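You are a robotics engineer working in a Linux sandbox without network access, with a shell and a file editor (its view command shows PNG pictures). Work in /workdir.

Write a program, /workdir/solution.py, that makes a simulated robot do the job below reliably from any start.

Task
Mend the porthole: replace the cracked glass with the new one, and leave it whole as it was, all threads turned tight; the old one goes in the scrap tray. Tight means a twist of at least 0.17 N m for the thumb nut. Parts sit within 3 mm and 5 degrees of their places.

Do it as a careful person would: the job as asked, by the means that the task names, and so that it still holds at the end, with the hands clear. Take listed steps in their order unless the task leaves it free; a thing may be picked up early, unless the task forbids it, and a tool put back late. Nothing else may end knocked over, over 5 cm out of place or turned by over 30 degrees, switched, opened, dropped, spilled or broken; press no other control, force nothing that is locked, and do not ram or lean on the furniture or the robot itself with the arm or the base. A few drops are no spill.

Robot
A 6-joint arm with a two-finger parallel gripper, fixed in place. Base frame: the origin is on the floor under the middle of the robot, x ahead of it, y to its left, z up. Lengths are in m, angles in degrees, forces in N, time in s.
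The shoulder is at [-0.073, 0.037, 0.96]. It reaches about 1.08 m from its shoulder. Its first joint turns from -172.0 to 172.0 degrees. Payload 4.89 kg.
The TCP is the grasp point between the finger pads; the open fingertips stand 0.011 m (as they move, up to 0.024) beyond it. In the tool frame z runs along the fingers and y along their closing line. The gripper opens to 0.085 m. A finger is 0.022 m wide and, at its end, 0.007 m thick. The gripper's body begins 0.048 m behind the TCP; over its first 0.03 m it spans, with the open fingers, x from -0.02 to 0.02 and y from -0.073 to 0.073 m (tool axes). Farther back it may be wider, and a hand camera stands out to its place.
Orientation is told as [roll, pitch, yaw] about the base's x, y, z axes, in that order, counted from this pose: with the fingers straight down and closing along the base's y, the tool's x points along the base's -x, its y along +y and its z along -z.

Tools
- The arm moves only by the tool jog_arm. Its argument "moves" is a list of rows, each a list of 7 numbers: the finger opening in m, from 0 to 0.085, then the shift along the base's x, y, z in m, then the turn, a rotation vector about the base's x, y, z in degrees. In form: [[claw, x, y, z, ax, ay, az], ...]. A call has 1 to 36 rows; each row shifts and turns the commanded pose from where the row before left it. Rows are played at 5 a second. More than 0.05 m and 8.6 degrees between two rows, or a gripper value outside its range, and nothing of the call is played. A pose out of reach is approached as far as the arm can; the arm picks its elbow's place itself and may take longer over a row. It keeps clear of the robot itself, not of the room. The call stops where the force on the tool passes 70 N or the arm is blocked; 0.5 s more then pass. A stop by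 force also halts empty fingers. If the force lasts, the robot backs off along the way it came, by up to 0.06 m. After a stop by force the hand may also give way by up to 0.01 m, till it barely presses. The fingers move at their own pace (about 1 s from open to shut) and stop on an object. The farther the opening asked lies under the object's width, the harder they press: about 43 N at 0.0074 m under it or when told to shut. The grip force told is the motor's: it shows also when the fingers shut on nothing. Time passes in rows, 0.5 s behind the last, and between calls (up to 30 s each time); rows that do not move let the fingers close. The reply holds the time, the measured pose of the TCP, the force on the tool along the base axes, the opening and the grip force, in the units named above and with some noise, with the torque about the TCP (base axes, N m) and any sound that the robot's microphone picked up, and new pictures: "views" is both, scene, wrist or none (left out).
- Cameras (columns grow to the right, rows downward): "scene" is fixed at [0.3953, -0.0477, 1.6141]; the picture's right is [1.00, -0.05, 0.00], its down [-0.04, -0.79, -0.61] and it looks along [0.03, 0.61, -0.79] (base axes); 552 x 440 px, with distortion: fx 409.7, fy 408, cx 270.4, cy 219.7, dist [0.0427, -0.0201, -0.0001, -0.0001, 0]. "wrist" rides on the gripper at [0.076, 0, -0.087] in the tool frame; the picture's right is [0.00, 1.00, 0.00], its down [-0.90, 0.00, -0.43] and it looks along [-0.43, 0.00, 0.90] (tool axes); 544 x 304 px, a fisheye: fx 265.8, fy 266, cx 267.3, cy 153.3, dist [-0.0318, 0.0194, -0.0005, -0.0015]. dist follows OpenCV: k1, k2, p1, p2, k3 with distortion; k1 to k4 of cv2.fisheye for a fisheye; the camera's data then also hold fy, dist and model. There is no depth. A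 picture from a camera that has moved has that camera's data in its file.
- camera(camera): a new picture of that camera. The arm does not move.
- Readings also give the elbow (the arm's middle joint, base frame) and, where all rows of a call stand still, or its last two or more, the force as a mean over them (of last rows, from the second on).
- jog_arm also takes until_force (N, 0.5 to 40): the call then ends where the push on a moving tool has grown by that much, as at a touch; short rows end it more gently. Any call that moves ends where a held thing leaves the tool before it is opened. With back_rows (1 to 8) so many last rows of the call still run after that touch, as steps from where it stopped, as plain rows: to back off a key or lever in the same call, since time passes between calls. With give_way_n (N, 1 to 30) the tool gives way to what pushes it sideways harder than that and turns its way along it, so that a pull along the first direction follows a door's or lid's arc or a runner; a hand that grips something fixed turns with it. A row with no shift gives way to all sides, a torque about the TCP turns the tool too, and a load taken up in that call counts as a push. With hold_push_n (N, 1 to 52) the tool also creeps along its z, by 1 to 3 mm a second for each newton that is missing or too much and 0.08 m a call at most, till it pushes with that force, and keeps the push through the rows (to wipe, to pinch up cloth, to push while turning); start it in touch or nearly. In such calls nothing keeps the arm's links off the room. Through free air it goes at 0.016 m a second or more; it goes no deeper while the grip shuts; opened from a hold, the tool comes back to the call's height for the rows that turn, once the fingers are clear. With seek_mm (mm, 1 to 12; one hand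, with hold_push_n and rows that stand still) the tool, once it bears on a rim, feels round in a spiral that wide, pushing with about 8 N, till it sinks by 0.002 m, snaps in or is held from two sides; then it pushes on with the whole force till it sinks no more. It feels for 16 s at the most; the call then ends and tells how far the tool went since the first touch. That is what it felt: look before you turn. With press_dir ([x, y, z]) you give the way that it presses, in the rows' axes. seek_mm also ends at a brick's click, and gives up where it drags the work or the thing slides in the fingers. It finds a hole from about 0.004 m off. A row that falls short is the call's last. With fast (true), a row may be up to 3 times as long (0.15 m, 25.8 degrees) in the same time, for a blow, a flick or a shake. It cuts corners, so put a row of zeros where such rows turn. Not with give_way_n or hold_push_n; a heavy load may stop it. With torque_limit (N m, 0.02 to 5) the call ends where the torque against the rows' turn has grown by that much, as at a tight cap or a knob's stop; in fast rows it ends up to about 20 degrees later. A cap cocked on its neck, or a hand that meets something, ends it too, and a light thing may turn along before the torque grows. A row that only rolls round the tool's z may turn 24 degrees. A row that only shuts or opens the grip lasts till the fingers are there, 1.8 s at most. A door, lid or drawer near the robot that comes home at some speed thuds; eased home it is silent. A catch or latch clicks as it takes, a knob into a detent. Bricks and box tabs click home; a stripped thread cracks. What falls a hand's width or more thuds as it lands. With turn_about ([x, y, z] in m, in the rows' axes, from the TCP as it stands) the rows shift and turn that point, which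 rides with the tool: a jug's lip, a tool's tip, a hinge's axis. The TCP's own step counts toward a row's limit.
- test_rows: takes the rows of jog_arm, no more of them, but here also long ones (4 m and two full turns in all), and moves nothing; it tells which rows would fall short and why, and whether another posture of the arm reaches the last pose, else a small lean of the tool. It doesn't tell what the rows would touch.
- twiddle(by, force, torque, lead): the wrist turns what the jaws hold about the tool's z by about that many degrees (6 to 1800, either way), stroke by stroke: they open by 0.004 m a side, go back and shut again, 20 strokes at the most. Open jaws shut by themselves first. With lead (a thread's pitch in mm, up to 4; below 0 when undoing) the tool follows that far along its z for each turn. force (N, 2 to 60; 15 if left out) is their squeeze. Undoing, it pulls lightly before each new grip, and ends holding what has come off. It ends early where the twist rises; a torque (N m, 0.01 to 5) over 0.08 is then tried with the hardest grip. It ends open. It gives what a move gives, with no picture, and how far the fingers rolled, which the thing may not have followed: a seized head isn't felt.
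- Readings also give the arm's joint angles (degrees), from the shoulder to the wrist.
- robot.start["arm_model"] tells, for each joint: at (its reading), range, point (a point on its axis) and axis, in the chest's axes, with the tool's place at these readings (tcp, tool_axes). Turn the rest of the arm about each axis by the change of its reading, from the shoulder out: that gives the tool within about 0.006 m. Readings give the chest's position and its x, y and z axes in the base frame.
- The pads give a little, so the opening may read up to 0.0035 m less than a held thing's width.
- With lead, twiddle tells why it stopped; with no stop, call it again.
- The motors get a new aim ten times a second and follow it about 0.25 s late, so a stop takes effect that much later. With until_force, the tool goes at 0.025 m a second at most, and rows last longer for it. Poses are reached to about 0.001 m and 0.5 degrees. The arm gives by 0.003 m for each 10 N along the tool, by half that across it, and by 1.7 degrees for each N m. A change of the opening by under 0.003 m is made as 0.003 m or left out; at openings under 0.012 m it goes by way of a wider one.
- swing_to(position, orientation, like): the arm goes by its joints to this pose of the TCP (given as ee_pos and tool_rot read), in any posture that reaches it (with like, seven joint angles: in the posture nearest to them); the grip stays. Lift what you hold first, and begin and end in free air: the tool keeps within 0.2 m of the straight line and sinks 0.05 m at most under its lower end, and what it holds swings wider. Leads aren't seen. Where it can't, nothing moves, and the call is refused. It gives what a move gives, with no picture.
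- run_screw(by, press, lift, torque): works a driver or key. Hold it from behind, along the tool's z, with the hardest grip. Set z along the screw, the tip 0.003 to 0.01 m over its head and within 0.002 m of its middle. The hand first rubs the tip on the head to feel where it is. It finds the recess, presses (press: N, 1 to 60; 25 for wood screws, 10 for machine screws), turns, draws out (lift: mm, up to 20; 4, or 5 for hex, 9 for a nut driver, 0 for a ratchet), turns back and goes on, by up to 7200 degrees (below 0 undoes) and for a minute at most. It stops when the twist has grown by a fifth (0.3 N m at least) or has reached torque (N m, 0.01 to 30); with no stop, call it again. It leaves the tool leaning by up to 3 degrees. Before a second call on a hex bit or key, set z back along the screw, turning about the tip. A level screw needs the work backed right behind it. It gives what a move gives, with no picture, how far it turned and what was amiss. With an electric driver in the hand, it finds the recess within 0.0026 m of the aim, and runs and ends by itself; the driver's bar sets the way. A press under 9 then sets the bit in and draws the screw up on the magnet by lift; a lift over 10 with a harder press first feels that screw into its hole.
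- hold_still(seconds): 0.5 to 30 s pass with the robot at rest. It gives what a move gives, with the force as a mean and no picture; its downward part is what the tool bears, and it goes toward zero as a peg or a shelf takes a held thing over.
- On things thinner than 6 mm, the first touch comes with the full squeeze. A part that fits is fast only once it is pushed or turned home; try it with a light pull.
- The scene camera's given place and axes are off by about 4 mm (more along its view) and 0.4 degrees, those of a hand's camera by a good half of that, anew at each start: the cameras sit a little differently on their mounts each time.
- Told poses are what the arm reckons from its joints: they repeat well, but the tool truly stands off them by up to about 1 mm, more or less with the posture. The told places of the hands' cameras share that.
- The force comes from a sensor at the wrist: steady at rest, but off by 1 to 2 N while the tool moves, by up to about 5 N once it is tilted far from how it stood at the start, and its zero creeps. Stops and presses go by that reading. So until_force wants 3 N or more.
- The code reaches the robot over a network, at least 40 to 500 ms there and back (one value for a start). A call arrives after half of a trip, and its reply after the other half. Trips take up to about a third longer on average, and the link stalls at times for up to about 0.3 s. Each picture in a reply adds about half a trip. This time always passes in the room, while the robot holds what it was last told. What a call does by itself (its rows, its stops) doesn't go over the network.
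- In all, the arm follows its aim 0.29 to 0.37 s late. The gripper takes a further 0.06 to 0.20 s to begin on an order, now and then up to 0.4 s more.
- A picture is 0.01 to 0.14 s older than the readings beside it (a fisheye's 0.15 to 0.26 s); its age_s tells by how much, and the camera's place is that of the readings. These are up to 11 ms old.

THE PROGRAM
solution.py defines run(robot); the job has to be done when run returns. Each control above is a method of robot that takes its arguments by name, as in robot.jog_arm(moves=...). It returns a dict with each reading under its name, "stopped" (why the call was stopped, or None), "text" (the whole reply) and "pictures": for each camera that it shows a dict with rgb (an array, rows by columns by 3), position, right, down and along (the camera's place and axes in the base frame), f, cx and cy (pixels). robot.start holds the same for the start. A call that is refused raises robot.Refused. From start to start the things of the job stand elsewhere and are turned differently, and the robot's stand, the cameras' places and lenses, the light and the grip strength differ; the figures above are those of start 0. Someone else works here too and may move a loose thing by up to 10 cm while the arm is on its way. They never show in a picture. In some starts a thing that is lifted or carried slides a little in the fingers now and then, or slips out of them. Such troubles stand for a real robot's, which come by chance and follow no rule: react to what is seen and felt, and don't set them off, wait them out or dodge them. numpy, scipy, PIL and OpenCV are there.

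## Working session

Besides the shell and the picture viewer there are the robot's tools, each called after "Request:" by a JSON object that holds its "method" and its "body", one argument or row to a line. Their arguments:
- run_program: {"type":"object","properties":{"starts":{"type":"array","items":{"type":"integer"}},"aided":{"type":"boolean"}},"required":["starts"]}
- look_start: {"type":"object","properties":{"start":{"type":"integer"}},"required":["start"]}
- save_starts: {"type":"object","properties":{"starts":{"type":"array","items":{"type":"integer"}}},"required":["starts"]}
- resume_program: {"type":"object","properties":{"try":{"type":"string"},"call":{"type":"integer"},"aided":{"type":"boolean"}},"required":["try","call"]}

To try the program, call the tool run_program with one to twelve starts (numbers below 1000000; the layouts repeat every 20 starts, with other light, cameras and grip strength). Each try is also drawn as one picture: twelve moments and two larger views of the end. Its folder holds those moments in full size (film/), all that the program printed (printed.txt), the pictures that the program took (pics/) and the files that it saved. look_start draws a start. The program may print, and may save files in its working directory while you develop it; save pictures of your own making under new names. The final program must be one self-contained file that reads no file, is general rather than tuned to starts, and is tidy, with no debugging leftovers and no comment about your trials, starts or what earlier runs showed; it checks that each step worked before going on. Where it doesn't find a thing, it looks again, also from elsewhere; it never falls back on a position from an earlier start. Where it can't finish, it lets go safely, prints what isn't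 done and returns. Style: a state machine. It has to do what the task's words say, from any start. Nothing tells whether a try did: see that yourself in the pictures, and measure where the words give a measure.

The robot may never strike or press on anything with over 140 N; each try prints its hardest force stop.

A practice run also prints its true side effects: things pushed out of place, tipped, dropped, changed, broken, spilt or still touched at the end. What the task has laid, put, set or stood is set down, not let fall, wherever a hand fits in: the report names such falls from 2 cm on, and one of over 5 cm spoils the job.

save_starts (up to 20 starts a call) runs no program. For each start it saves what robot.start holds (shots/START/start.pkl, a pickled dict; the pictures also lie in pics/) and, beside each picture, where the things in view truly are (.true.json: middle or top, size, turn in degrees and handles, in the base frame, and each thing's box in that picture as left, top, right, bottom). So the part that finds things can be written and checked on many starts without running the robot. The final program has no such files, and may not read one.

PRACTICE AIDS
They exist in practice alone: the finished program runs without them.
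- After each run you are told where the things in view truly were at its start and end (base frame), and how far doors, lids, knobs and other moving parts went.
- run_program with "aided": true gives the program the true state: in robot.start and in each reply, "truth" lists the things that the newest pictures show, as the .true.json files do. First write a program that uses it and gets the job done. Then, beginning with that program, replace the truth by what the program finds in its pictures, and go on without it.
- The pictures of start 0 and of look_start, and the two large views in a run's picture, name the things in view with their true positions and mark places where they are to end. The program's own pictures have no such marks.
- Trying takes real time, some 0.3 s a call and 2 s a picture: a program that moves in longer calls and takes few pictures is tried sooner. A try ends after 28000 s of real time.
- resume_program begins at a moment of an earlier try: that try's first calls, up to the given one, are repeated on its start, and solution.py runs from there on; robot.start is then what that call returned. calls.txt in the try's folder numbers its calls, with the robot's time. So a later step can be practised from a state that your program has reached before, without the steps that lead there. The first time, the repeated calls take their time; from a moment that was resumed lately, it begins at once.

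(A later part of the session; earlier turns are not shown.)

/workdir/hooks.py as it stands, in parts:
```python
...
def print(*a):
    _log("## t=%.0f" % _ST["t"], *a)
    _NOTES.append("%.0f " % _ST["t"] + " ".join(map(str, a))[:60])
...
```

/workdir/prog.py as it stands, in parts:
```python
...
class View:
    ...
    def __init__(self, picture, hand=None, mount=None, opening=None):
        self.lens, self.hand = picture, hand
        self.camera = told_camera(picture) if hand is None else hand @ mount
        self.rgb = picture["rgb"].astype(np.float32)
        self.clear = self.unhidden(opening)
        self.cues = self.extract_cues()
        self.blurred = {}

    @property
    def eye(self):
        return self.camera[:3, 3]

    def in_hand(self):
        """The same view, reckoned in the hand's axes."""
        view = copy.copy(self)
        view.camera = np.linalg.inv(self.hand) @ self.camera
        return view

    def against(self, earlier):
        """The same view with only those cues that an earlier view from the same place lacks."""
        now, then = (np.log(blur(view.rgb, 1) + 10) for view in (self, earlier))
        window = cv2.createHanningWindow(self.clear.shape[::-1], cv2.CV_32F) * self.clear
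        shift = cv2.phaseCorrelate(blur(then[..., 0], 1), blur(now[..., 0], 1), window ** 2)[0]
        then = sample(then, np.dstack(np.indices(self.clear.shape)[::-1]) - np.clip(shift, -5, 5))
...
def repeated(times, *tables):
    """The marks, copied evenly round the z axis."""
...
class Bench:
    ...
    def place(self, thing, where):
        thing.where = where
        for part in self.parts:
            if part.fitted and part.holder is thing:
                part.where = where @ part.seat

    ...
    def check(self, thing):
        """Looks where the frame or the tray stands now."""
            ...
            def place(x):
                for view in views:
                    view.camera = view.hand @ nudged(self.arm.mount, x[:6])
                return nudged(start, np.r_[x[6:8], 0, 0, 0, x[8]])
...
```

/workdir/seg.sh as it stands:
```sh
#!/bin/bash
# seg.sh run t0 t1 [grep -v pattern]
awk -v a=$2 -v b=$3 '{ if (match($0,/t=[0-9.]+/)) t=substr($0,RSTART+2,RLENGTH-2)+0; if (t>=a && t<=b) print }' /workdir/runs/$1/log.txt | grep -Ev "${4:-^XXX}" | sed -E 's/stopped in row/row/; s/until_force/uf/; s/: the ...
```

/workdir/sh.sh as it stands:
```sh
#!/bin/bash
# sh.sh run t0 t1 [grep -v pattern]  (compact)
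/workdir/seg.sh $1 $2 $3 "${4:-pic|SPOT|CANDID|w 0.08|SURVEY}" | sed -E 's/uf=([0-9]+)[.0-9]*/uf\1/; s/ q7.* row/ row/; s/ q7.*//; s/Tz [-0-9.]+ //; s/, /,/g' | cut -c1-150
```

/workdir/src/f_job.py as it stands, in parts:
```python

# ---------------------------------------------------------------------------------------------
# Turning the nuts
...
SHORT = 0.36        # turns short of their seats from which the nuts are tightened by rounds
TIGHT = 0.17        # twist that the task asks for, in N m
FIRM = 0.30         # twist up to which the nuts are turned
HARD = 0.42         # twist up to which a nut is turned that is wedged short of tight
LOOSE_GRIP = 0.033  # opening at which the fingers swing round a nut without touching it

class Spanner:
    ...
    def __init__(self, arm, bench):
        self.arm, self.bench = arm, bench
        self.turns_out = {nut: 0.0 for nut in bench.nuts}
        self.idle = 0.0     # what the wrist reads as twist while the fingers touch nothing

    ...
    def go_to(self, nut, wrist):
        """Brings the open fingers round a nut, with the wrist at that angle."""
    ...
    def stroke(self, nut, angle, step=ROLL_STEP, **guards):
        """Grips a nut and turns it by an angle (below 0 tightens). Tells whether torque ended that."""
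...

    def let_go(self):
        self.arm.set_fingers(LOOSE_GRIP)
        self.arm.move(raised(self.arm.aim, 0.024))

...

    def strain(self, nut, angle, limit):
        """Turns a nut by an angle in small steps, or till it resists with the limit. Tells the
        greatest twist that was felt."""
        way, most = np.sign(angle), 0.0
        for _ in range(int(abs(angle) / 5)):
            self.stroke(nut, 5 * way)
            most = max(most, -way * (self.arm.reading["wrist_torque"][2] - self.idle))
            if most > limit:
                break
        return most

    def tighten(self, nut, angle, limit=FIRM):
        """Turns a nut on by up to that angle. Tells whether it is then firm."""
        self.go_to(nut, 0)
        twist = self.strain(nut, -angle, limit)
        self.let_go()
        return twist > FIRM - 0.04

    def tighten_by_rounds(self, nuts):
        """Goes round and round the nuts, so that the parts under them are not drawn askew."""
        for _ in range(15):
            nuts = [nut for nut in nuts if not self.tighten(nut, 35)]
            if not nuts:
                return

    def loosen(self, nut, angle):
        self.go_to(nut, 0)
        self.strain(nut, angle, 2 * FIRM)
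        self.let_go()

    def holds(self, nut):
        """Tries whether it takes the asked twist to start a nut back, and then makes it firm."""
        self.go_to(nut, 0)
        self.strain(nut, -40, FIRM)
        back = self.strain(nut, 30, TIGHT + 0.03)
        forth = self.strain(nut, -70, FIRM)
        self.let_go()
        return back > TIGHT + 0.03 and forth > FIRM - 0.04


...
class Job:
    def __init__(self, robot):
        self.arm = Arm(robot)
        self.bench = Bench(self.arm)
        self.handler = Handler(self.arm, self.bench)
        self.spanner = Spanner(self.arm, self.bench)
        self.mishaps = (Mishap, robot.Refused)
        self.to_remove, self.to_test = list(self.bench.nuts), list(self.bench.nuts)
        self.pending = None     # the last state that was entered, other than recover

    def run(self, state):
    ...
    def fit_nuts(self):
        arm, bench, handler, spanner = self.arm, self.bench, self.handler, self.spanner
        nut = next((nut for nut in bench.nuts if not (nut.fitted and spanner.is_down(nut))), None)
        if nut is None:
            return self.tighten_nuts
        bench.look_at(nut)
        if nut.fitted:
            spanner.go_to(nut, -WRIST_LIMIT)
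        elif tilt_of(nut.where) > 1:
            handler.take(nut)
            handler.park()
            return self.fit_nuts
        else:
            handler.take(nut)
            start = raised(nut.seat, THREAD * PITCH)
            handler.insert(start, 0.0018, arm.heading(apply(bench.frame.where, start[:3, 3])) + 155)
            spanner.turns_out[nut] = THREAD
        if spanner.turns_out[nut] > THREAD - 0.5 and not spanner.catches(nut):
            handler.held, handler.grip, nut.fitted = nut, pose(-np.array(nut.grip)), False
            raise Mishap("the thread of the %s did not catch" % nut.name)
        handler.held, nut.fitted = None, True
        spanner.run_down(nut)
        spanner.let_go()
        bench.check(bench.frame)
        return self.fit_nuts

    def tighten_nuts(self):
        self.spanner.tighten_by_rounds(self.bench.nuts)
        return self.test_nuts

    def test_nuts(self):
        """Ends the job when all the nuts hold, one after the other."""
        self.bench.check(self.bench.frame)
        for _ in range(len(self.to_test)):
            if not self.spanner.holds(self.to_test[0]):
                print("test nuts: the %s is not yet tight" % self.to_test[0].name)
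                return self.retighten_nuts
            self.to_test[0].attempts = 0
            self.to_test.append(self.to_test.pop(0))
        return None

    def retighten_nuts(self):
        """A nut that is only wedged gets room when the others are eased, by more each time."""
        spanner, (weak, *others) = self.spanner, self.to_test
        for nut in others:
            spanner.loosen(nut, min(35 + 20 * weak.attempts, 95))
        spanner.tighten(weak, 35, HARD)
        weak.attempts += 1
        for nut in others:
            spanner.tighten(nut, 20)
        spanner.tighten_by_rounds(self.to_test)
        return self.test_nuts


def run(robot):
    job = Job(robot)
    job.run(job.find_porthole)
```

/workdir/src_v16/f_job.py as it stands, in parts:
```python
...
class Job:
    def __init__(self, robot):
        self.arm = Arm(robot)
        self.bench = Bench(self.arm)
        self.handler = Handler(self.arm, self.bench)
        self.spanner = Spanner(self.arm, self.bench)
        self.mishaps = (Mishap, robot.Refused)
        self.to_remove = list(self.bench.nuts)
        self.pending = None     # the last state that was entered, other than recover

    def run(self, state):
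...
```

```bash
cd /workdir && cp -r src src_v17 && cat ed.py && python3 - <<'EOF'
import re
p='src/f_job.py'; s=open(p).read()
def sub(a,b):
    global s
    assert s.count(a)==1,(s.count(a),a); s=s.replace(a,b)
def between(a,b,new):
    global s
    i=s.index(a); j=s.index(b,i); s=s[:i]+new+s[j:]
between('TIGHT = 0.17','LOOSE_GRIP =','''TIGHT = 0.185       # twist in N m that a nut has to hold: what the task asks for, and a margin
FIRM = 0.26         # twist from which a nut is turned no further
KNURL = 30          # degrees from one flat of a nut's rim to the next
''')
sub('''        self.idle = 0.0     #''','''        self.flats = {nut: 0.0 for nut in bench.nuts}   # wrist angles that meet the rims squarely
        self.idle = 0.0     #''')
sub('''    def let_go(self):
        self.arm.set_fingers''','''    @property
    def twist(self):
        """What the fingers exert on the nut, in the tightening sense."""
        return self.arm.reading["wrist_torque"][2] - self.idle

    def let_go(self, nut):
        self.flats[nut] = (self.arm.wrist - 15 * self.twist) % KNURL
        self.arm.set_fingers''')
between('    def strain(self','# ------------------------------------------------------','''    def strain(self, nut, angle, limit):
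        """Turns a nut by an angle in small steps, or till it resists with the limit. Tells the
        greatest twist that was felt."""
        way, most = np.sign(angle), 0.0
        for _ in range(int(abs(angle) / 5)):
            self.stroke(nut, 5 * way)
            most = max(most, -way * self.twist)
            if most > limit:
                break
        return most

    def turn(self, nut, angle, limit=np.inf):
        """Goes to a nut and strains it. Tells whether it felt firm."""
        self.go_to(nut, self.flats[nut])
        most = self.strain(nut, angle, limit)
        self.let_go(nut)
        return most > FIRM

    def tighten_by_rounds(self, nuts, angle):
        """Goes round and round the nuts, so that the parts under them are not drawn askew."""
        for _ in range(15):
            nuts = [nut for nut in nuts if not self.turn(nut, -angle, FIRM + 0.04)]

    def holding(self, nut):
        """The twist that it takes to start a firm nut back. It counts only if the nut is then
        firm again at the same place."""
        self.go_to(nut, self.flats[nut])
        held = 0.0
        for _ in range(3):
            self.strain(nut, -60, FIRM)
            back = self.strain(nut, 15, TIGHT)
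            if self.strain(nut, -20, FIRM) > FIRM:
                held = back
                break
        self.let_go(nut)
        return held


''')
sub('''        self.to_remove, self.to_test = list(self.bench.nuts), list(self.bench.nuts)
''','''        self.to_remove = list(self.bench.nuts)
        self.held_twists = {}   # what each nut held when it was last tested
''')
sub("        spanner.let_go()\n","        spanner.let_go(nut)\n")
between('    def tighten_nuts','def run(robot)','''    def tighten_nuts(self):
        self.spanner.tighten_by_rounds(self.bench.nuts, 35)
        return self.test_nuts

    def test_nuts(self):
        self.bench.check(self.bench.frame)
        self.held_twists = {nut: self.spanner.holding(nut) for nut in self.bench.nuts}
        print("The nuts hold at least %.2f, %.2f and %.2f N m." % tuple(self.held_twists.values()))
        for nut, twist in self.held_twists.items():
            if twist > TIGHT:
                nut.attempts = 0
        return None if min(self.held_twists.values()) > TIGHT else self.retighten_nuts

    def retighten_nuts(self):
        """A nut that feels firm but does not hold has wedged on the guard. It gets past that
        place while the others are eased, which is done more thoroughly if it has to be repeated."""
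        spanner = self.spanner
        weak, *others = sorted(self.held_twists, key=self.held_twists.get)
        more = weak.attempts % 3
        weak.attempts += 1
        for nut in (1 + more) * others:
            spanner.turn(nut, 35)
        spanner.turn(weak, -15 - more * KNURL)
        for nut in more * others:
            spanner.turn(nut, -35, FIRM)
        spanner.tighten_by_rounds([*others, weak], 15)
        return self.test_nuts


''')
open(p,'w').write(s)
EOF
./sh.sh 032_start492 700 900 | head -120
```

```text
def sub(f,a,b,n=1):
    s=open(f).read(); assert s.count(a)>=1,(f,a); open(f,'w').write(s.replace(a,b) if n==0 else s.replace(a,b,n))
def between_(f,a,b,new):
    s=open(f).read(); i=s.index(a); j=s.index(b,i+1); open(f,'w').write(s[:i]+new+s[j:])
A,B,C,D,E,F=['src/'+x for x in('a_vision.py','b_things.py','c_arm.py','d_find.py','e_hand.py','f_job.py')]
  c213 t=700.0 n=1  [0.689,0.4296,0.8312] [-0.1,-0.1,142.8] F [0.3,0.5,0.9] w 0.0327 0.1
  c214 t=701.0 n=1  [0.6888,0.4295,0.8559] [-0.1,-0.1,142.8] F [0.0,0.6,0.1] w 0.0327 0.0
PROF COUNT down [-130] [808] [('gasket',783,0),(' bezel',792,0),(' guard',806,0)] t=706
LOCATE second nut [522.1 426.9 739.3 y0.0 t0.0] err [0.1,-0.1,-0.7] tilt 0
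CHOOSE [522.1 426.9 770.3 y15.0 t0.0]
  c219 t=717.6 n=11  [0.5223,0.4267,0.8024] [-0.1,-0.1,15.1] F [0.4,0.2,0.6] w 0.0363 0.0
  c220 t=720.6 n=11 uf6 [0.5218,0.4266,0.77] [-0.1,-0.1,15.1] F [0.2,0.1,0.9] w 0.0363 0.1
  c221 t=722.0 n=1  [0.5218,0.4266,0.77] [-0.1,-0.1,15.1] F [0.2,0.2,1.0] w 0.0249 28.4
  c222 t=723.4 n=3 uf9 [0.5217,0.4266,0.7775] [-0.1,-0.1,15.1] F [0.4,0.2,-0.3] w 0.0249 28.0
  c223 t=727.3 n=28 uf7 [0.5636,0.4441,0.806] [0.1,0.1,90.0] F [0.2,0.2,0.2] w 0.0156 0.2 row 14: the held thing left the too
## t=727 fit nuts: the held part slipped out of the fingers
== STATE recover t=727 call 223
  c224 t=728.7 n=1  [0.5636,0.444,0.8059] [0.0,0.1,90.0] F [0.2,0.2,0.0] w 0.0276 0.0
  c225 t=730.1 n=3  [0.5635,0.4437,0.8382] [0.0,0.1,90.0] F [0.6,0.5,0.1] w 0.0276 0.0
PROF MODE finger
CHANGES 
LOCATE second nut [550.4 438.8 753.0 y174.2 t90.7] err [1.4,-0.5,-0.1] tilt 90
CHOOSE [534.2 434.4 775.3 y-7.6 t21.1]
  c236 t=776.1 n=8  [0.5252,0.4274,0.8052] [15.8,-14.6,-9.7] F [0.5,0.5,0.2] w 0.0357 0.0
  c237 t=779.1 n=11 uf6 [0.5342,0.4343,0.7754] [15.7,-14.6,-9.7] F [0.0,0.6,0.3] w 0.0357 0.0
  c238 t=781.1 n=1  [0.5343,0.4343,0.7757] [15.2,-14.6,-9.6] F [-0.3,0.8,0.4] w 0.0243 33.1
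  c239 t=783.7 n=9 uf9 [0.5343,0.4341,0.8023] [15.2,-14.6,-9.6] F [-0.3,0.3,-0.7] w 0.0243 33.3
  c240 t=793.6 n=36 uf9 [0.588,0.4627,0.912] [-31.4,68.8,149.4] F [-1.2,-0.5,0.1] w 0.0243 32.9
  c241 t=795.1 n=2 uf9 [0.5911,0.4639,0.9238] [-0.8,75.5,-178.7] F [-0.8,-0.2,0.3] w 0.0243 33.1
  c242 t=796.3 n=2  [0.5911,0.4639,0.9238] [-1.1,75.5,-179.0] F [-0.9,-0.2,0.3] w 0.0243 33.1
SIGHT_GRIP second nut [9.1 0.0 -26.5 y-164.8 t75.6] err [0.5,-0.2,0.4] tilt 1 -> [9.0 -0.0 -26.7 y-164.7 t76.4] err [0.7,-0.2,0.4] tilt 1
  c243 t=797.8 n=1  [0.5942,0.4639,0.9238] [0.6,76.5,-176.7] F [-0.7,-0.1,0.4] w 0.0243 33.4
  c244 t=805.8 n=36 uf4 [0.5946,0.464,0.8705] [0.5,76.5,-176.8] F [-0.6,-1.0,0.9] w 0.0243 33.3
  c245 t=811.2 n=36 uf4 [0.5948,0.4645,0.8611] [-1.1,76.9,-178.4] F [-0.6,-0.6,0.2] w 0.0243 33.6 row 20: the arm was blocked (forearm on
LOWER second nut 40.0
  c246 t=812.2 n=1  [0.5947,0.4645,0.8643] [-1.2,77.0,-178.5] F [-0.1,-0.3,0.7] w 0.0243 33.6
  c247 t=813.2 n=1  [0.5958,0.4642,0.8644] [-0.1,76.3,-178.0] F [-0.4,-0.4,0.2] w 0.0243 33.4
  c248 t=818.1 n=33 uf4 [0.5955,0.4651,0.8607] [-2.0,76.8,-179.8] F [-0.4,0.1,0.6] w 0.0243 33.2 row 18: the arm was blocked (forearm on
LOWER second nut 39.6
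  c249 t=819.0 n=1  [0.5955,0.4649,0.864] [-2.1,76.8,-179.9] F [-0.3,-0.4,0.4] w 0.0243 33.7
  c250 t=820.0 n=1  [0.5928,0.4638,0.8638] [-0.1,76.6,-177.9] F [-0.4,-0.5,0.9] w 0.0243 33.7
  c251 t=824.5 n=32 uf4 [0.5933,0.4646,0.862] [-2.0,77.0,-179.8] F [-0.8,-0.7,0.3] w 0.0243 33.6 row 16: the arm was blocked (forearm on
LOWER second nut 40.9
  c252 t=825.5 n=1  [0.5933,0.4646,0.8649] [-2.1,77.1,-179.9] F [-0.2,-0.2,0.2] w 0.0243 33.1
  c253 t=826.5 n=1  [0.5944,0.4653,0.8653] [-0.9,76.5,-178.7] F [-0.2,-0.3,0.8] w 0.0243 34.3
  c254 t=831.4 n=33 uf4 [0.5947,0.4659,0.8614] [-2.9,76.9,179.4] F [-0.5,-0.5,0.3] w 0.0243 33.2 row 17: the arm was blocked (forearm on
LOWER second nut 40.3
  c255 t=832.4 n=1  [0.595,0.4658,0.8645] [-3.0,76.9,179.3] F [-0.4,-0.4,0.2] w 0.0243 33.1
  c256 t=833.4 n=1  [0.5939,0.4628,0.8651] [-0.4,76.3,-178.3] F [-0.7,-0.3,0.3] w 0.0243 33.2
  c257 t=838.3 n=33 uf4 [0.5941,0.4638,0.8597] [-1.8,76.6,-179.5] F [-0.5,-0.3,0.1] w 0.0243 33.2 row 18: the arm was blocked (forearm on
LOWER second nut 38.6
  c258 t=839.2 n=1  [0.5939,0.4635,0.8627] [-2.0,76.6,-179.7] F [-0.3,-0.2,0.5] w 0.0243 33.2
  c259 t=840.2 n=1  [0.5936,0.4651,0.8631] [0.0,76.5,-177.8] F [-0.3,-0.7,0.5] w 0.0243 33.5
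  c260 t=844.8 n=32 uf4 [0.5936,0.4657,0.8616] [-2.0,76.9,-179.7] F [-0.4,-0.3,0.3] w 0.0243 33.3 row 16: the arm was blocked (forearm on
LOWER second nut 40.5
  c261 t=845.8 n=1  [0.5937,0.4657,0.8642] [-2.1,76.9,-179.8] F [-0.2,-0.5,0.7] w 0.0243 33.0
  c262 t=846.8 n=1  [0.595,0.4628,0.8642] [-0.6,76.3,-178.4] F [-0.2,0.1,0.4] w 0.0243 33.4
  c263 t=851.7 n=33 uf4 [0.5957,0.4631,0.8604] [-2.3,76.7,180.0] F [-0.2,-0.6,0.4] w 0.0243 33.9 row 18: the arm was blocked (forearm on
LOWER second nut 39.3
  c264 t=852.7 n=1  [0.5956,0.4629,0.8631] [-2.4,76.7,179.8] F [-0.4,-0.3,0.0] w 0.0243 33.5
## t=853 fit nuts: the second nut does not go home
== STATE recover t=853 call 264
  c265 t=858.1 n=23 uf9 [0.5961,0.4628,0.9292] [-2.5,76.8,179.8] F [0.1,-0.9,0.2] w 0.0243 33.0
CHOOSE [461.1 400.9 760.8 y81.8 t65.0]
  c267 t=869.6 n=33 uf7 [0.461,0.4008,0.7702] [-0.6,65.1,81.2] F [1.7,-1.1,3.0] w 0.0243 33.7
  c268 t=872.1 n=11 uf4 [0.4611,0.4006,0.7617] [-0.5,65.1,81.3] F [1.1,-1.3,3.9] w 0.0243 33.3 row 9
LOWER second nut 0.9
  c269 t=873.3 n=1  [0.4611,0.4005,0.7617] [-0.5,65.1,81.3] F [1.1,-1.3,3.7] w 0.036 0.0
  c270 t=874.7 n=3  [0.465,0.4292,0.7746] [-0.4,65.1,81.4] F [1.1,-1.7,3.4] w 0.0363 0.1
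PROF MODE finger
LOCATE second nut [457.5 380.3 740.1 y0.0 t0.0] err [-0.5,-0.7,0.1] tilt 0
CHOOSE [457.5 380.3 771.1 y15.0 t0.0]
  c275 t=892.2 n=12  [0.4577,0.3804,0.8027] [0.0,-0.1,15.1] F [0.6,0.6,0.6] w 0.0357 0.1
  c276 t=895.2 n=11 uf6 [0.4581,0.3804,0.7711] [0.0,-0.1,15.1] F [0.5,0.2,0.8] w 0.0357 0.0
  c277 t=896.6 n=1  [0.4581,0.3804,0.7711] [0.0,-0.1,15.1] F [0.5,0.4,0.7] w 0.0249 27.3
  c278 t=898.0 n=3 uf9 [0.4578,0.3804,0.7779] [0.0,-0.1,15.1] F [1.0,0.6,-0.5] w 0.0249 27.5
```

```bash
cd /workdir && grep -ho 'the arm was blocked.*' runs/*/log.txt | cut -c1-50 | sort | uniq -c | sort -rn | head; grep -l 'the arm was blocked' runs/*/log.txt | tr '\n' ' '; ./sh.sh 032_start491 612 760 | head -70
```

```text
     11 the arm was blocked (forearm on
      3 the arm was blocked (forearm on 
      1 the arm was blocked; the command
      1 the arm was blocked; the comman
runs/023_start340/log.txt runs/023_start349/log.txt runs/032_start492/log.txt   c206 t=612.2 n=6  [0.6602,0.4755,0.8032] [0.1,0.0,0.0] F [0.7,0.2,-0.4] w 0.0357 0.0
  c207 t=615.1 n=11 uf6 [0.66,0.4755,0.7709] [0.1,0.0,0.0] F [0.4,0.1,-0.1] w 0.0357 0.1
  c208 t=617.2 n=1  [0.66,0.4755,0.771] [0.1,0.0,0.0] F [0.5,0.2,0.0] w 0.0243 34.6
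  c209 t=618.8 n=4 uf9 [0.66,0.4754,0.7821] [0.1,0.0,0.0] F [0.2,-0.1,-0.8] w 0.0243 35.2
  c210 t=626.8 n=29 uf7 [0.5799,0.4754,0.8465] [-0.1,0.0,-173.3] F [0.8,0.0,-0.5] w 0.0239 34.4
  c211 t=627.9 n=2  [0.58,0.4753,0.8464] [-0.1,0.0,-173.3] F [0.9,-0.1,-0.7] w 0.0239 35.1
SIGHT_GRIP first nut [0.3 -0.0 -30.9 y-0.0 t0.1] err [-0.3,0.3,3.5] tilt 0 -> [-2.3 -0.8 -30.7 y-1.1 t1.0] err [2.2,1.3,3.7] tilt 0
  c212 t=629.2 n=1  [0.5795,0.4741,0.8463] [0.1,-0.4,-173.3] F [0.5,-0.2,-0.5] w 0.0239 34.1
  c213 t=631.1 n=10 uf4 [0.5801,0.4746,0.8408] [0.2,-0.4,-173.3] F [0.8,0.8,0.2] w 0.0243 33.5 row 7
LOWER first nut 4.0
  c214 t=632.0 n=1  [0.58,0.4744,0.8442] [0.1,-0.4,-173.3] F [0.0,0.0,-0.8] w 0.0243 34.4
  c215 t=633.0 n=1  [0.5813,0.4741,0.8434] [0.0,-0.1,-172.8] F [0.6,0.0,-0.9] w 0.0243 34.3
  c216 t=634.4 n=8 uf4 [0.5806,0.4742,0.8424] [0.0,-0.2,-172.9] F [0.8,0.3,-0.4] w 0.0243 34.7 row 4
LOWER first nut 5.6
  c217 t=635.3 n=1  [0.5809,0.4741,0.8455] [0.0,-0.1,-172.9] F [0.3,-0.2,-0.9] w 0.0243 34.7
  c218 t=636.2 n=1  [0.5786,0.4741,0.8456] [0.0,-0.1,-172.9] F [0.3,0.1,-1.0] w 0.0243 34.6
  c219 t=637.7 n=10 uf4 [0.5785,0.4741,0.8433] [0.0,-0.2,-173.4] F [0.2,-0.2,0.2] w 0.0243 34.6 row 5
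LOWER first nut 6.5
  c220 t=638.6 n=1  [0.5786,0.4739,0.8465] [0.0,-0.2,-173.4] F [0.2,0.0,-0.8] w 0.0243 34.9
  c221 t=639.5 n=1  [0.5802,0.4748,0.8456] [-0.2,-0.7,-173.0] F [0.1,-0.4,-0.8] w 0.0243 34.9
  c222 t=641.3 n=10 uf4 [0.5808,0.4748,0.8409] [-0.1,-0.6,-173.0] F [0.4,-0.4,-0.2] w 0.0243 34.1 row 6
LOWER first nut 4.1
  c223 t=642.2 n=1  [0.5809,0.4751,0.8445] [-0.2,-0.6,-173.0] F [0.4,-0.1,-1.0] w 0.0243 34.6
  c224 t=643.1 n=1  [0.5797,0.4731,0.8441] [-0.1,-0.7,-173.0] F [0.5,-0.2,-0.6] w 0.0243 34.4
  c225 t=644.4 n=9 uf4 [0.5797,0.4731,0.8436] [-0.1,-0.7,-173.0] F [0.8,-0.5,0.1] w 0.0243 34.6 row 4
LOWER first nut 6.8
  c226 t=645.3 n=1  [0.5796,0.4729,0.8461] [0.1,-0.1,-173.0] F [0.4,-0.3,-0.7] w 0.0243 34.1
  c227 t=646.2 n=1  [0.5784,0.4747,0.8467] [0.0,-0.2,-173.0] F [0.4,-0.2,-1.1] w 0.0243 34.2
  c228 t=647.8 n=10 uf4 [0.579,0.4749,0.8435] [0.0,-0.2,-173.0] F [0.8,0.0,0.1] w 0.0243 34.3 row 5
LOWER first nut 6.7
  c229 t=648.7 n=1  [0.5789,0.4749,0.8463] [0.0,-0.2,-173.0] F [0.5,-0.1,-0.4] w 0.0243 34.1
  c230 t=649.6 n=1  [0.58,0.4733,0.8463] [0.0,-0.2,-173.5] F [0.0,-0.2,-0.6] w 0.0243 35.0
  c231 t=651.3 n=10 uf4 [0.5799,0.4731,0.8433] [0.0,-0.2,-173.5] F [0.3,0.0,0.0] w 0.0243 34.3 row 5
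LOWER first nut 6.5
  c232 t=652.2 n=1  [0.58,0.4733,0.8466] [0.0,-0.2,-173.5] F [0.2,-0.6,-1.0] w 0.0243 34.5
## t=652 fit nuts: the first nut does not go home
== STATE recover t=652 call 232
  c233 t=653.5 n=3 uf9 [0.58,0.4731,0.8532] [0.0,-0.2,-173.5] F [0.1,-0.2,-0.9] w 0.0243 34.4
CHOOSE [676.1 534.3 770.9 y86.5 t0.3]
  c235 t=660.8 n=18 uf7 [0.6766,0.5343,0.7773] [0.1,-0.2,86.6] F [0.1,-0.1,-0.9] w 0.0243 34.3
  c236 t=662.6 n=9 uf4 [0.6764,0.5344,0.7743] [0.1,-0.2,86.6] F [0.2,0.0,-0.4] w 0.0243 34.2 row 6
LOWER first nut 3.4
  c237 t=663.9 n=1  [0.6764,0.5344,0.7744] [0.1,-0.2,86.6] F [0.2,0.0,-0.6] w 0.0365 0.1
  c238 t=665.2 n=3  [0.6765,0.5342,0.8059] [0.0,-0.3,86.6] F [0.3,-0.4,-0.4] w 0.0365 0.0
PROF MODE tilt
LOCATE first nut [676.3 534.7 739.9 y0.0 t0.0] err [0.3,-0.3,-0.1] tilt 0
CHOOSE [676.3 534.7 770.9 y-0.0 t0.0]
  c243 t=680.5 n=13  [0.676,0.5347,0.803] [-0.1,-0.2,0.0] F [0.0,-0.5,-0.6] w 0.0361 0.0
  c244 t=683.4 n=11 uf6 [0.6761,0.5344,0.7709] [-0.1,-0.2,0.0] F [0.5,-0.3,0.3] w 0.0361 0.1
  c245 t=684.7 n=1  [0.6761,0.5344,0.7711] [0.0,-0.2,0.0] F [0.5,-0.1,0.4] w 0.0243 30.8
  c246 t=686.0 n=3 uf9 [0.676,0.5343,0.7779] [-0.1,-0.2,0.0] F [0.1,-0.4,-0.8] w 0.0243 30.9
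  c247 t=694.2 n=29 uf7 [0.5802,0.4754,0.8466] [0.0,-0.1,-172.7] F [-0.1,-0.3,-0.7] w 0.016 0.1 row 29: the held thing left
## t=694 fit nuts: the held part slipped out of the fingers
== STATE recover t=694 call 247
  c248 t=695.6 n=1  [0.5802,0.4754,0.8466] [0.0,-0.1,-172.7] F [0.2,0.2,-0.2] w 0.0281 0.1
  c249 t=696.9 n=3  [0.5802,0.4753,0.8788] [0.0,-0.1,-172.7] F [0.0,-0.5,-0.5] w 0.0281 0.0
PROF MODE tilt
CHANGES 
LOCATE first nut [579.8 475.3 806.6 y0.0 t0.0] err [-0.2,0.3,0.6] tilt 0
  c259 t=743.1 n=3  [0.5799,0.4751,0.8697] [-0.1,0.0,-0.1] F [0.6,-0.3,0.5] w 0.0365 0.1
  c260 t=746.0 n=11 uf6 [0.58,0.475,0.8376] [-0.1,0.0,-0.2] F [0.6,-0.1,0.2] w 0.0365 0.0
  c261 t=747.3 n=1  [0.58,0.4749,0.8377] [-0.1,0.0,-0.2] F [0.3,-0.5,0.1] w 0.0247 32.1
  c262 t=748.7 n=4 uf9 [0.58,0.475,0.8377] [-0.1,0.0,-0.2] F [-0.3,-0.7,-0.4] w 0.0247 32.4 row 4
  c263 t=750.0 n=1  [0.58,0.475,0.8377] [-0.1,0.0,-0.2] F [0.4,-0.5,-0.4] w 0.0361 0.1
  c264 t=751.3 n=3  [0.5797,0.475,0.8699] [-0.1,0.0,-0.2] F [0.4,0.3,-0.2] w 0.0361 0.1
## t=751 fit nuts: the first nut does not come free
== STATE recover t=751 call 264
  c265 t=752.6 n=1  [0.5797,0.4753,0.87] [-0.1,0.0,-0.2] F [0.4,0.3,-0.4] w 0.0479 0.1
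  c266 t=753.9 n=3  [0.5797,0.4756,0.902] [-0.1,0.0,-0.2] F [0.0,0.1,-1.0] w 0.0479 0.0
PROF MODE tilt
```

```bash
cd /workdir && grep -h -B4 'the arm was blocked' runs/023_start340/log.txt runs/023_start349/log.txt | cut -c1-230; grep -h 'the arm was blocked' runs/023_start34[09]/calls.txt | head -3 | cut -c1-300
```

```text
  c338 t=1080.6 n=12  [0.6038, 0.4334, 0.7943] [0.0, -14.9, 29.8] F [0.2, -2.8, -0.4] Tz 0.13 w 0.0363 0.0 q7 -2.5 
  c339 t=1083.5 n=10 until_force=6 [0.611, 0.4367, 0.7681] [0.0, -15.0, 29.7] F [0.1, -2.3, -0.1] Tz 0.12 w 0.0363 0.0 q7 -2.5 
  c340 t=1085.8 n=1  [0.6109, 0.4366, 0.7683] [0.0, -15.0, 30.2] F [0.1, -2.1, -0.2] Tz 0.11 w 0.0239 42.5 q7 -3.0 
  c341 t=1087.3 n=3 until_force=9 [0.6104, 0.4371, 0.7757] [0.0, -15.0, 30.2] F [0.2, -2.2, -1.4] Tz 0.11 w 0.0239 42.8 q7 -2.9 
  c342 t=1095.0 n=36 until_force=14.500000279953365 [0.577, 0.4473, 0.9056] [-86.7, 6.6, 99.0] F [-2.3, -5.8, -3.6] Tz 0.96 w 0.0239 42.9 q7 -94.6 stopped in row 24: the arm was blocked (forearm on
## t=1095 fit nuts: the first nut met something on its way
== STATE recover t=1095 call 342
  c343 t=1096.5 n=3 until_force=9 [0.5771, 0.4472, 0.9122] [-86.7, 6.6, 99.0] F [-2.4, -5.1, -4.3] Tz 0.85 w 0.0239 42.7 q7 -94.6 
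CHOOSE [687.3 432.2 763.0 y105.2 t65.0]
  c345 t=1099.8 n=24 until_force=8.08609469239246 [0.5773, 0.4476, 0.9081] [-87.2, 6.3, 99.0] F [-2.2, -5.3, -3.8] Tz 0.88 w 0.0239 42.9 q7 -94.6 stopped in row 3: the arm was blocked (forearm on 
  c346 t=1103.3 n=36 until_force=4 [0.5775, 0.4473, 0.9102] [-87.7, 6.0, 98.9] F [-2.1, -5.0, -4.2] Tz 0.85 w 0.0239 42.1 q7 -94.6 stopped in row 11: the arm was blocked (forearm on
--
  c355 t=1136.1 n=28  [0.6209, 0.4911, 0.7933] [0.3, -15.0, 165.0] F [0.0, -1.1, 0.6] Tz -0.02 w 0.0361 0.1 q7 -138.4 
  c356 t=1139.0 n=10 until_force=6 [0.6141, 0.4929, 0.7672] [0.3, -14.9, 164.9] F [0.1, -1.1, 0.6] Tz -0.03 w 0.0361 0.0 q7 -138.0 
  c357 t=1141.1 n=1  [0.6141, 0.4928, 0.7674] [-0.1, -15.3, 165.0] F [0.1, -0.3, 0.1] Tz 0.0 w 0.0248 43.0 q7 -138.2 
  c358 t=1144.0 n=10 until_force=9 [0.6142, 0.4927, 0.7948] [-0.1, -15.3, 165.0] F [0.4, -1.1, -0.2] Tz -0.05 w 0.0248 42.8 q7 -138.2 
  c359 t=1151.0 n=36 until_force=14.504989388859064 [0.5755, 0.4752, 0.8647] [-47.5, 75.5, 137.4] F [-2.2, -4.2, -3.5] Tz 0.72 w 0.0248 43.2 q7 -161.7 stopped in row 29: the arm was blocked; the comman
## t=1151 fit nuts: the first nut met something on its way
== STATE recover t=1151 call 359
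  c360 t=1152.5 n=3 until_force=9 [0.5754, 0.4757, 0.8705] [-47.2, 75.5, 137.7] F [-2.1, -4.8, -4.2] Tz 0.81 w 0.0248 43.3 q7 -161.7 
CHOOSE [661.9 530.0 763.1 y135.0 t65.0]
  c362 t=1155.3 n=20 until_force=7.7630674651375795 [0.5753, 0.4757, 0.8777] [-49.4, 75.4, 135.6] F [-1.9, -4.4, -4.0] Tz 0.76 w 0.0248 43.4 q7 -161.6 stopped in row 2: the arm was blocked (forearm on 
  c363 t=1158.9 n=36 until_force=4 [0.5742, 0.4674, 0.8764] [-52.1, 75.4, 133.0] F [-2.0, -4.8, -3.7] Tz 0.82 w 0.0248 42.9 q7 -161.7 stopped in row 11: the arm was blocked (forearm on
--
  c271 t=812.1 n=27  [0.5008, 0.4586, 0.7964] [-0.1, -15.0, 75.1] F [0.1, -0.6, -0.1] Tz 0.0 w 0.0363 0.0 q7 -44.2 
  c272 t=814.9 n=10 until_force=6 [0.5031, 0.4655, 0.77] [-0.2, -15.0, 75.1] F [0.3, -1.0, -0.2] Tz 0.01 w 0.0363 0.0 q7 -43.7 
  c273 t=817.0 n=1  [0.5031, 0.4654, 0.7692] [-0.2, -15.0, 75.1] F [0.2, -0.1, 0.5] Tz 0.01 w 0.0241 37.9 q7 -43.7 
  c274 t=818.4 n=3 until_force=9 [0.5029, 0.4654, 0.7767] [-0.2, -15.0, 75.1] F [0.0, -0.4, -0.8] Tz -0.01 w 0.0241 38.0 q7 -43.7 
  c275 t=832.4 n=36 until_force=14.499996167386424 [0.5717, 0.499, 1.0129] [-130.8, 46.6, 62.5] F [-0.3, -0.2, -1.4] Tz 0.16 w 0.0244 38.4 q7 -165.2 stopped in row 35: the arm was blocked (forearm on
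--
  c307 t=958.8 n=10 until_force=6 [0.4861, 0.3621, 0.7712] [0.0, -14.7, 101.4] F [-0.1, -0.5, 0.0] Tz -0.01 w 0.0363 0.0 q7 -81.2 
  c308 t=960.9 n=1  [0.4861, 0.362, 0.7711] [0.3, -15.1, 101.3] F [0.4, -0.7, 0.1] Tz 0.0 w 0.0241 38.0 q7 -81.4 
  c309 t=962.7 n=5 until_force=9 [0.4861, 0.3619, 0.7852] [0.4, -15.1, 101.3] F [0.1, -0.3, -1.1] Tz -0.03 w 0.0241 37.1 q7 -81.4 
  c310 t=971.6 n=36 until_force=10.015093472306841 [0.5752, 0.4952, 0.8335] [-23.0, 63.1, 154.3] F [0.2, 0.9, -1.6] Tz -0.06 w 0.0241 37.6 q7 -145.4 
  c311 t=973.6 n=5 until_force=10.015093472306841 [0.587, 0.5129, 0.8335] [-2.0, 74.1, 175.9] F [0.0, 0.6, -1.3] Tz 0.0 w 0.0241 37.9 q7 -161.6 stopped in row 5: the arm was blocked; the command
## t=974 fit nuts: the second nut met something on its way
== STATE recover t=974 call 311
  c312 t=975.0 n=3 until_force=9 [0.5866, 0.5128, 0.8401] [-2.4, 74.1, 175.7] F [0.3, 1.2, -1.9] Tz -0.1 w 0.0241 37.6 q7 -161.6 
  c313 t=978.4 n=36 until_force=4 [0.5874, 0.5135, 0.8468] [-4.6, 74.5, 173.5] F [-0.3, 1.0, -1.6] Tz -0.07 w 0.0241 37.2 q7 -161.5 stopped in row 9: the arm was blocked (forearm on 
```

```bash
cd /workdir && cat x_drop.py x_d1.py | head -60; for r in 029_start424 029_start432 029_start437 031_start470; do echo == $r; grep '^##' runs/$r/log.txt | cut -c4-110 | head -14; done
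```

```text
import os as _os
_RNG = np.random.default_rng(int.from_bytes(_os.urandom(4), "little"))
_DROPS = {}
def _carry(self, goal, f=Handler.carry):
    job = _ST["job"]; part = self.held; key = (part.name, job.pending.__name__[:3])
    chance = _CHANCE(part)
    if _DROPS.get(key, 0) >= _MOST or _RNG.random() > chance: return f(self, goal)
    arm = self.arm; play = arm.play
    def cut(rows, **k):
        arm.play = play
        n = int(_RNG.integers(0, len(rows))); _DROPS[key] = _DROPS.get(key, 0) + 1
        for r in rows[n:]: r[0] = min(WIDE, part.width + 0.008)
        arm.opening = min(WIDE, part.width + 0.008)
        play(rows[:n + 2], **k); _log("DROP", part.name, n, len(rows), _f(arm.hand @ self.grip))
        raise Dropped("let fall on purpose")
    arm.play = cut
    try: f(self, goal)
    finally: arm.play = play
Handler.carry = _carry
def _final(self, f=Job.finish):
    self.pending, p = self.test_nuts, self.pending
    try: self.free_hand(); self.bench.check(self.bench.frame)
    except Exception: pass
    self.pending = p; f(self)
Job.finish = _final

_MOST = 1
def _CHANCE(part): return 0.2
_AGAIN = 1900; TIME_LIMIT = 3000
== 029_start424
t=147 remove nuts: let fall on purpose
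t=427 remove bezel: let fall on purpose
t=632 fit gasket: the hand finds no room for the gasket
t=646 fit gasket: the hand finds no room for the gasket
t=662 fit gasket: the hand finds no room for the gasket
t=678 fit gasket: the hand finds no room for the gasket
t=693 fit gasket: the hand finds no room for the gasket
t=709 fit gasket: the hand finds no room for the gasket
t=725 fit gasket: the hand finds no room for the gasket
t=741 fit gasket: the hand finds no room for the gasket
t=757 fit gasket: the hand finds no room for the gasket
t=772 fit gasket: the hand finds no room for the gasket
t=788 fit gasket: the hand finds no room for the gasket
t=804 fit gasket: the hand finds no room for the gasket
== 029_start432
t=428 scrap old glass: let fall on purpose
t=543 scrap old glass: the hand finds no room for the cracked glass
t=624 scrap old glass: the cracked glass is not to be found
t=708 scrap old glass: the cracked glass is not to be found
t=790 scrap old glass: the cracked glass is not to be found
t=878 scrap old glass: the cracked glass cannot be taken where it lies
t=964 scrap old glass: the cracked glass is not to be found
t=1053 scrap old glass: the cracked glass is not to be found
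t=1151 scrap old glass: the fingers did not close on the cracked glass
t=1247 scrap old glass: the cracked glass is not to be found
t=1342 scrap old glass: the cracked glass is not to be found
t=1434 scrap old glass: the cracked glass is not to be found
t=1542 scrap old glass: the hand finds no room for the cracked glass
t=1636 scrap old glass: the cracked glass is not to be found
== 029_start437
t=131 remove nuts: let fall on purpose
t=676 fit nuts: the hand finds no room for the first nut
t=695 fit nuts: the hand finds no room for the first nut
t=715 fit nuts: the hand finds no room for the first nut
t=732 fit nuts: the hand finds no room for the first nut
t=752 fit nuts: the hand finds no room for the first nut
t=772 fit nuts: the hand finds no room for the first nut
t=789 fit nuts: the hand finds no room for the first nut
t=809 fit nuts: the hand finds no room for the first nut
t=829 fit nuts: the hand finds no room for the first nut
t=847 fit nuts: the hand finds no room for the first nut
t=867 fit nuts: the hand finds no room for the first nut
t=886 fit nuts: the hand finds no room for the first nut
t=904 fit nuts: the hand finds no room for the first nut
== 031_start470
t=497 fit new glass: the held part slipped out of the fingers
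t=518 fit new glass: the fingers did not close on the cracked glass
t=561 fit new glass: the cracked glass cannot be taken where it lies
t=585 fit new glass: the held part slipped out of the fingers
t=714 fit new glass: the hand finds no room for the cracked glass
t=828 fit new glass: the cracked glass cannot be taken where it lies
t=853 fit new glass: the hand finds no room for the cracked glass
t=879 fit new glass: the hand finds no room for the cracked glass
t=902 fit new glass: the cracked glass cannot be taken where it lies
t=926 fit new glass: the hand finds no room for the cracked glass
t=1091 Not done: fit nuts, tighten nuts, retighten nuts, test nuts
```

```bash
cd /workdir && cat dev.py nutset.py | head -90; ls runs/029_start424 | grep -v pkl | head -20; ./sh.sh 029_start437 100 200 'pic|SPOT|SURVEY|c[0-9]+ t' | cut -c1-200;  ./sh.sh 029_start437 655 700 'pic|SPOT|SURVEY' | cut -c1-200
```

```text
import os,pickle,glob,sys,time,numpy as np,cv2
np.set_printoptions(precision=4,suppress=True,linewidth=170)
for f in sorted(glob.glob('/workdir/src/*.py')): exec(compile(open(f).read(),f,'exec'))
def remount(d):
    """calibrates the rigid mount for an old run from its pictures 1..5"""
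    key='/workdir/v/mnt_'+d.strip('/').replace('/','_')+'.npy'
    if os.path.exists(key): return np.load(key)
    os_=[pickle.load(open(f,'rb')) for f in sorted(glob.glob(d+'/00[1-5]*.pkl'))]
    H=[pose(o['ee_pos'],*o['tool_rot'][::-1]) for o in os_]
    M0=np.linalg.inv(H[0])@told_camera(os_[0]['pictures']['wrist'])
    vs=[View(o['pictures']['wrist'],h,M0,o['width']) for o,h in zip(os_,H)]
    t=[t for t in os_[1]['truth'] if t['name']=='porthole frame'][0]; T0=pose([*t['centre'][:2],0.74],t['yaw']+90)
    def place(x):
        for v in vs: v.camera=v.hand@nudged(M0,x[:6])
        return nudged(T0,np.array([x[6],x[7],0,0,0,x[8]]))
    x=adjust(Frame.assembled,place,vs,np.r_[[.003]*3,[.006]*3,.003,.003,.03],(7,6,5,4,3,2,2,1.5,1.5))
    print('remount',d,np.round(x*1000,1),'%.2f'%agreement(Frame.assembled,place(x),vs))
    M=nudged(M0,x[:6]); np.save(key,M); return M
def load(f,mount=None):
    f=sorted(glob.glob(f))[0]
    o=pickle.load(open(f,'rb')); p=o['pictures']['wrist']
    if mount is None: mount=o['mount'] if np.shape(o.get('mount'))==(4,4) else remount(os.path.dirname(f))
    tool=pose(o['ee_pos'],*o['tool_rot'][::-1])
    v=View(p,tool,mount,o['width']); v.truth=o.get('truth',[]); v.tool=tool; v.name=f; v.o=o; return v
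def tru(v,name): return [t for t in v.truth if t['name']==name]
def draw(v,items=(),sc=2,mask=True,crop=None):
    im=cv2.resize(np.clip(v.rgb[:,:,::-1]*(110/v.rgb.mean()),0,255).astype(np.uint8),None,fx=sc,fy=sc,interpolation=cv2.INTER_CUBIC)
    if mask:
        cs,_=cv2.findContours(cv2.resize(v.clear,None,fx=sc,fy=sc).astype(np.uint8),cv2.RETR_LIST,cv2.CHAIN_APPROX_SIMPLE); cv2.drawContours(im,cs,-1,(255,255,0),1)
    for marks,T in items:
        px,n,fa=(a[0] for a in cast(marks,T[None],v))
        for p,k,f in zip(px,marks[:,12],fa):
            if f: cv2.circle(im,tuple(np.round(((p+.5)*sc-.5)*16).astype(int)),20,[(255,0,255),(0,0,255),(255,0,0),(255,255,255)][min(3,int(k))],-1,cv2.LINE_AA,4)
    if crop is not None:
        c=(v.project(np.array(crop[0],float))*sc).astype(int); h=crop[1]*sc
        im=cv2.getRectSubPix(im,(2*h,2*h),(float(c[0]),float(c[1])))
    return im
def mont(ims,cols,out='v/a.png'):
    H=max(i.shape[0] for i in ims);W=max(i.shape[1] for i in ims)
    ims=[cv2.copyMakeBorder(i,0,H-i.shape[0],0,W-i.shape[1],0) for i in ims]
    while len(ims)%cols: ims.append(ims[0]*0)
    cv2.imwrite(out,np.vstack([np.hstack(ims[i:i+cols]) for i in range(0,len(ims),cols)]))
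def tpose(t,z=None):
    c=np.array(t['centre'],float); y=t['yaw']+90
    if t['name'] in('porthole bezel','porthole guard'): c=c-polar(0.01175,y)
    if z is not None: c[2]=z
    return pose(c,y)
from scipy.optimize import least_squares
def dims(make,d0,T0,vs,sp=(.003,.003,.0005,.01,.01,.03),reaches=(4,3,2,2,1.5),ds=0.002):
    d0=np.array(d0); sp=np.r_[sp,[ds]*len(d0)]; x=np.zeros(len(sp))
    place=lambda x:(nudged(T0,x[:6]),make(*(d0+x[6:])))
    for reach in reaches:
        T,M=place(x*sp); M=np.c_[M,np.arange(len(M))]; F=[trace(M,T,v,reach) for v in vs]
        def res(x):
            T,M=place(x*sp)
            return np.r_[np.concatenate([((v.project(apply(T,M[o[:,13].astype(int),:3]))-p)*n).sum(1)*np.sqrt(s) for v,(o,p,n,s) in zip(vs,F)]),x*0.3]
        x=least_squares(res,x,loss='cauchy',f_scale=0.25*reach,max_nfev=6).x
    T,M=place(x*sp); print(vs[0].name[5:].ljust(36),np.round((x*sp)[:6]*1000,1),np.round(1000*(d0+(x*sp)[6:]),1),'%.2f'%agreement(M,T,vs)); return M,T
from dev import *
import types
def samples():
    out=[]
    for f in sorted(glob.glob('runs/018_start25[4-7]/sample*.pk')):
        s=pickle.load(open(f,'rb')); s['dir']=os.path.dirname(f); s['file']=f; out.append(s)
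    return out
def bench_of(s):
    b=Bench(None); d=s['snap']
    for t,w in zip([b.frame,b.tray,b.board,*b.parts],d['where']): t.where=w
    for p,(f,se,h) in zip(b.parts,d['parts']): p.fitted,p.seat=f,se
    b.spots,b.bare,b.unknown,b.surveys=d['maps']
    return b
def views_of(s):
    L=lambda n: load('%s/%03d.pkl'%(s['dir'],n))
    close=[L(s['k']-2),L(s['k']-1)]
    alb=[(L(s['k']+i),L(s['album']+i)) for i in range(4)] if s['near'] else []
    return close,alb
if __name__=='__main__':
    import collections
    C=collections.Counter()
    for s in samples():
        t=s['truth']; z=t['centre'][2]; ti=t['tilt']
        C[('0' if ti<3 else '180' if ti>177 else '<30' if ti<30 else '<60' if ti<60 else '<120' if ti<120 else '<177', 'table' if z<0.7555 else 'low' if z<0.772 else 'mid' if z<0.79 else 'high', bool(s['near']))]+=1
    for k in sorted(C): print(k,C[k])
def bench_at(run,call):
    fs=sorted(glob.glob('runs/%s/state*.pk'%run),key=lambda f:int(f.split('state')[-1][:-3]))
    f=[f for f in fs if int(f.split('state')[-1][:-3])<=call][-1]
    return bench_of({'snap':pickle.load(open(f,'rb'))})
def P(run,*ns): return [load('runs/%s/%03d.pkl'%(run,n)) for n in ns]
def _f(T): return "[%.1f %.1f %.1f b%.0f t%.1f]" % (*(1000 * T[:3, 3]), bearing(T[:3,2]), tilt_of(T))
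def show(f,n=3): print(' '.join('%s %.2f'%(_f(w),s) for w,s in f[:n]))
calls.txt
film
film.png
log.txt
map1.pk
map2.pk
pics
printed.txt
solution.py
state108.pk
state110.pk
state120.pk
state132.pk
state134.pk
state14.pk
state141.pk
state157.pk
state160.pk
state177.pk
state182.pk
CHOOSE [727.7 487.2 771.0 y79.5 t0.0]
DROP first nut 2 21 [673.2 546.4 816.1 y179.4 t0.3]
## t=131 remove nuts: let fall on purpose
== STATE recover t=131 call 36
== STATE remove_nuts t=140 call 39
CANDIDATES first nut r=0.04 [679.3 577.9 804.1 y70.1 t113.3] 0.09 [643.0 537.1 778.1 y-130.5 t76.5] 0.04 [641.7 538.1 811.1 y104.1 t60.5] 0.04
CHANGES 
CANDIDATES first nut r=0.11 [646.1 564.1 800.2 y-3.4 t74.4] -0.00 [648.2 574.6 787.3 y-64.0 t0.0] -0.02 [646.6 574.5 789.2 y177.0 t0.0] -0.03
CANDIDATES first nut r=0.17 [789.3 631.4 741.2 y149.1 t29.9] 0.98 [784.7 626.8 739.3 y108.9 t0.0] 0.92 [784.7 626.9 739.1 y160.2 t0.0] 0.91
CANDIDATES first nut r=0.04 [784.6 626.5 740.1 y-131.9 t0.0] 0.86 [784.6 626.5 740.1 y-88.9 t0.0] 0.85 [785.1 626.6 739.9 y-76.6 t0.0] 0.83
LOCATE first nut [784.6 626.5 740.1 y0.0 t0.0] err [-0.4,-0.5,0.1] tilt 0
== STATE remove_nuts t=191 call 50
  c196 t=656.3 n=14  [0.6159,0.5673,0.8606] [-0.2,0.1,-99.4] F [0.3,0.7,-1.4] w 0.0851 0.0
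  c197 t=660.0 n=14  [0.6158,0.5674,0.8602] [-0.1,0.0,-9.4] F [-0.3,0.1,-1.0] w 0.0851 0.1
  c198 t=663.8 n=14  [0.6157,0.5674,0.8601] [0.0,0.0,80.8] F [0.3,0.2,-0.5] w 0.0851 0.1
  c199 t=667.6 n=14  [0.6157,0.5675,0.8601] [0.0,0.0,170.8] F [-0.4,0.3,-1.7] w 0.0851 0.1
== STATE fit_nuts t=668 call 199
  c200 t=672.1 n=14  [0.7192,0.5742,0.8393] [0.0,0.2,81.7] F [-0.1,1.3,-0.6] w 0.0851 0.0
  c201 t=676.5 n=17  [0.7191,0.5743,0.8398] [-0.2,0.0,-18.1] F [-0.8,0.8,-1.1] w 0.0851 0.0
CANDIDATES first nut r=0.04 [784.7 626.6 740.2 y26.7 t0.0] 0.87 [784.9 626.7 740.2 y-43.5 t0.0] 0.86 [784.9 626.6 740.2 y118.5 t0.0] 0.86
LOCATE first nut [784.7 626.6 740.2 y0.0 t0.0] err [-0.3,-0.4,0.2] tilt 0
## t=676 fit nuts: the hand finds no room for the first nut
== STATE recover t=676 call 225
  c226 t=684.4 n=1  [0.719,0.5744,0.8399] [-0.2,0.0,-18.0] F [-0.3,0.8,-1.1] w 0.0851 0.1
  c227 t=685.8 n=3  [0.7193,0.5744,0.8722] [-0.2,0.0,-18.1] F [0.3,1.5,-2.1] w 0.0851 0.1
  c228 t=687.7 n=5  [0.6157,0.5677,0.8598] [-0.2,0.1,-11.4] F [0.4,0.4,-0.8] w 0.0851 0.0
== STATE fit_nuts t=688 call 228
  c229 t=690.2 n=7  [0.7189,0.5745,0.8399] [0.0,0.1,-18.1] F [-0.2,1.3,-0.8] w 0.0851 0.1
  c230 t=694.6 n=17  [0.7185,0.5741,0.8399] [0.2,-0.1,81.7] F [-0.6,1.1,-1.2] w 0.0851 0.0
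CANDIDATES first nut r=0.04 [785.2 627.1 739.3 y-15.4 t0.0] 0.86 [785.2 627.1 739.4 y135.0 t0.0] 0.85 [785.2 627.1 739.4 y128.2 t0.0] 0.84
LOCATE first nut [785.2 627.1 739.3 y0.0 t0.0] err [0.2,0.1,-0.7] tilt 0
## t=695 fit nuts: the hand finds no room for the first nut
== STATE recover t=695 call 254
```

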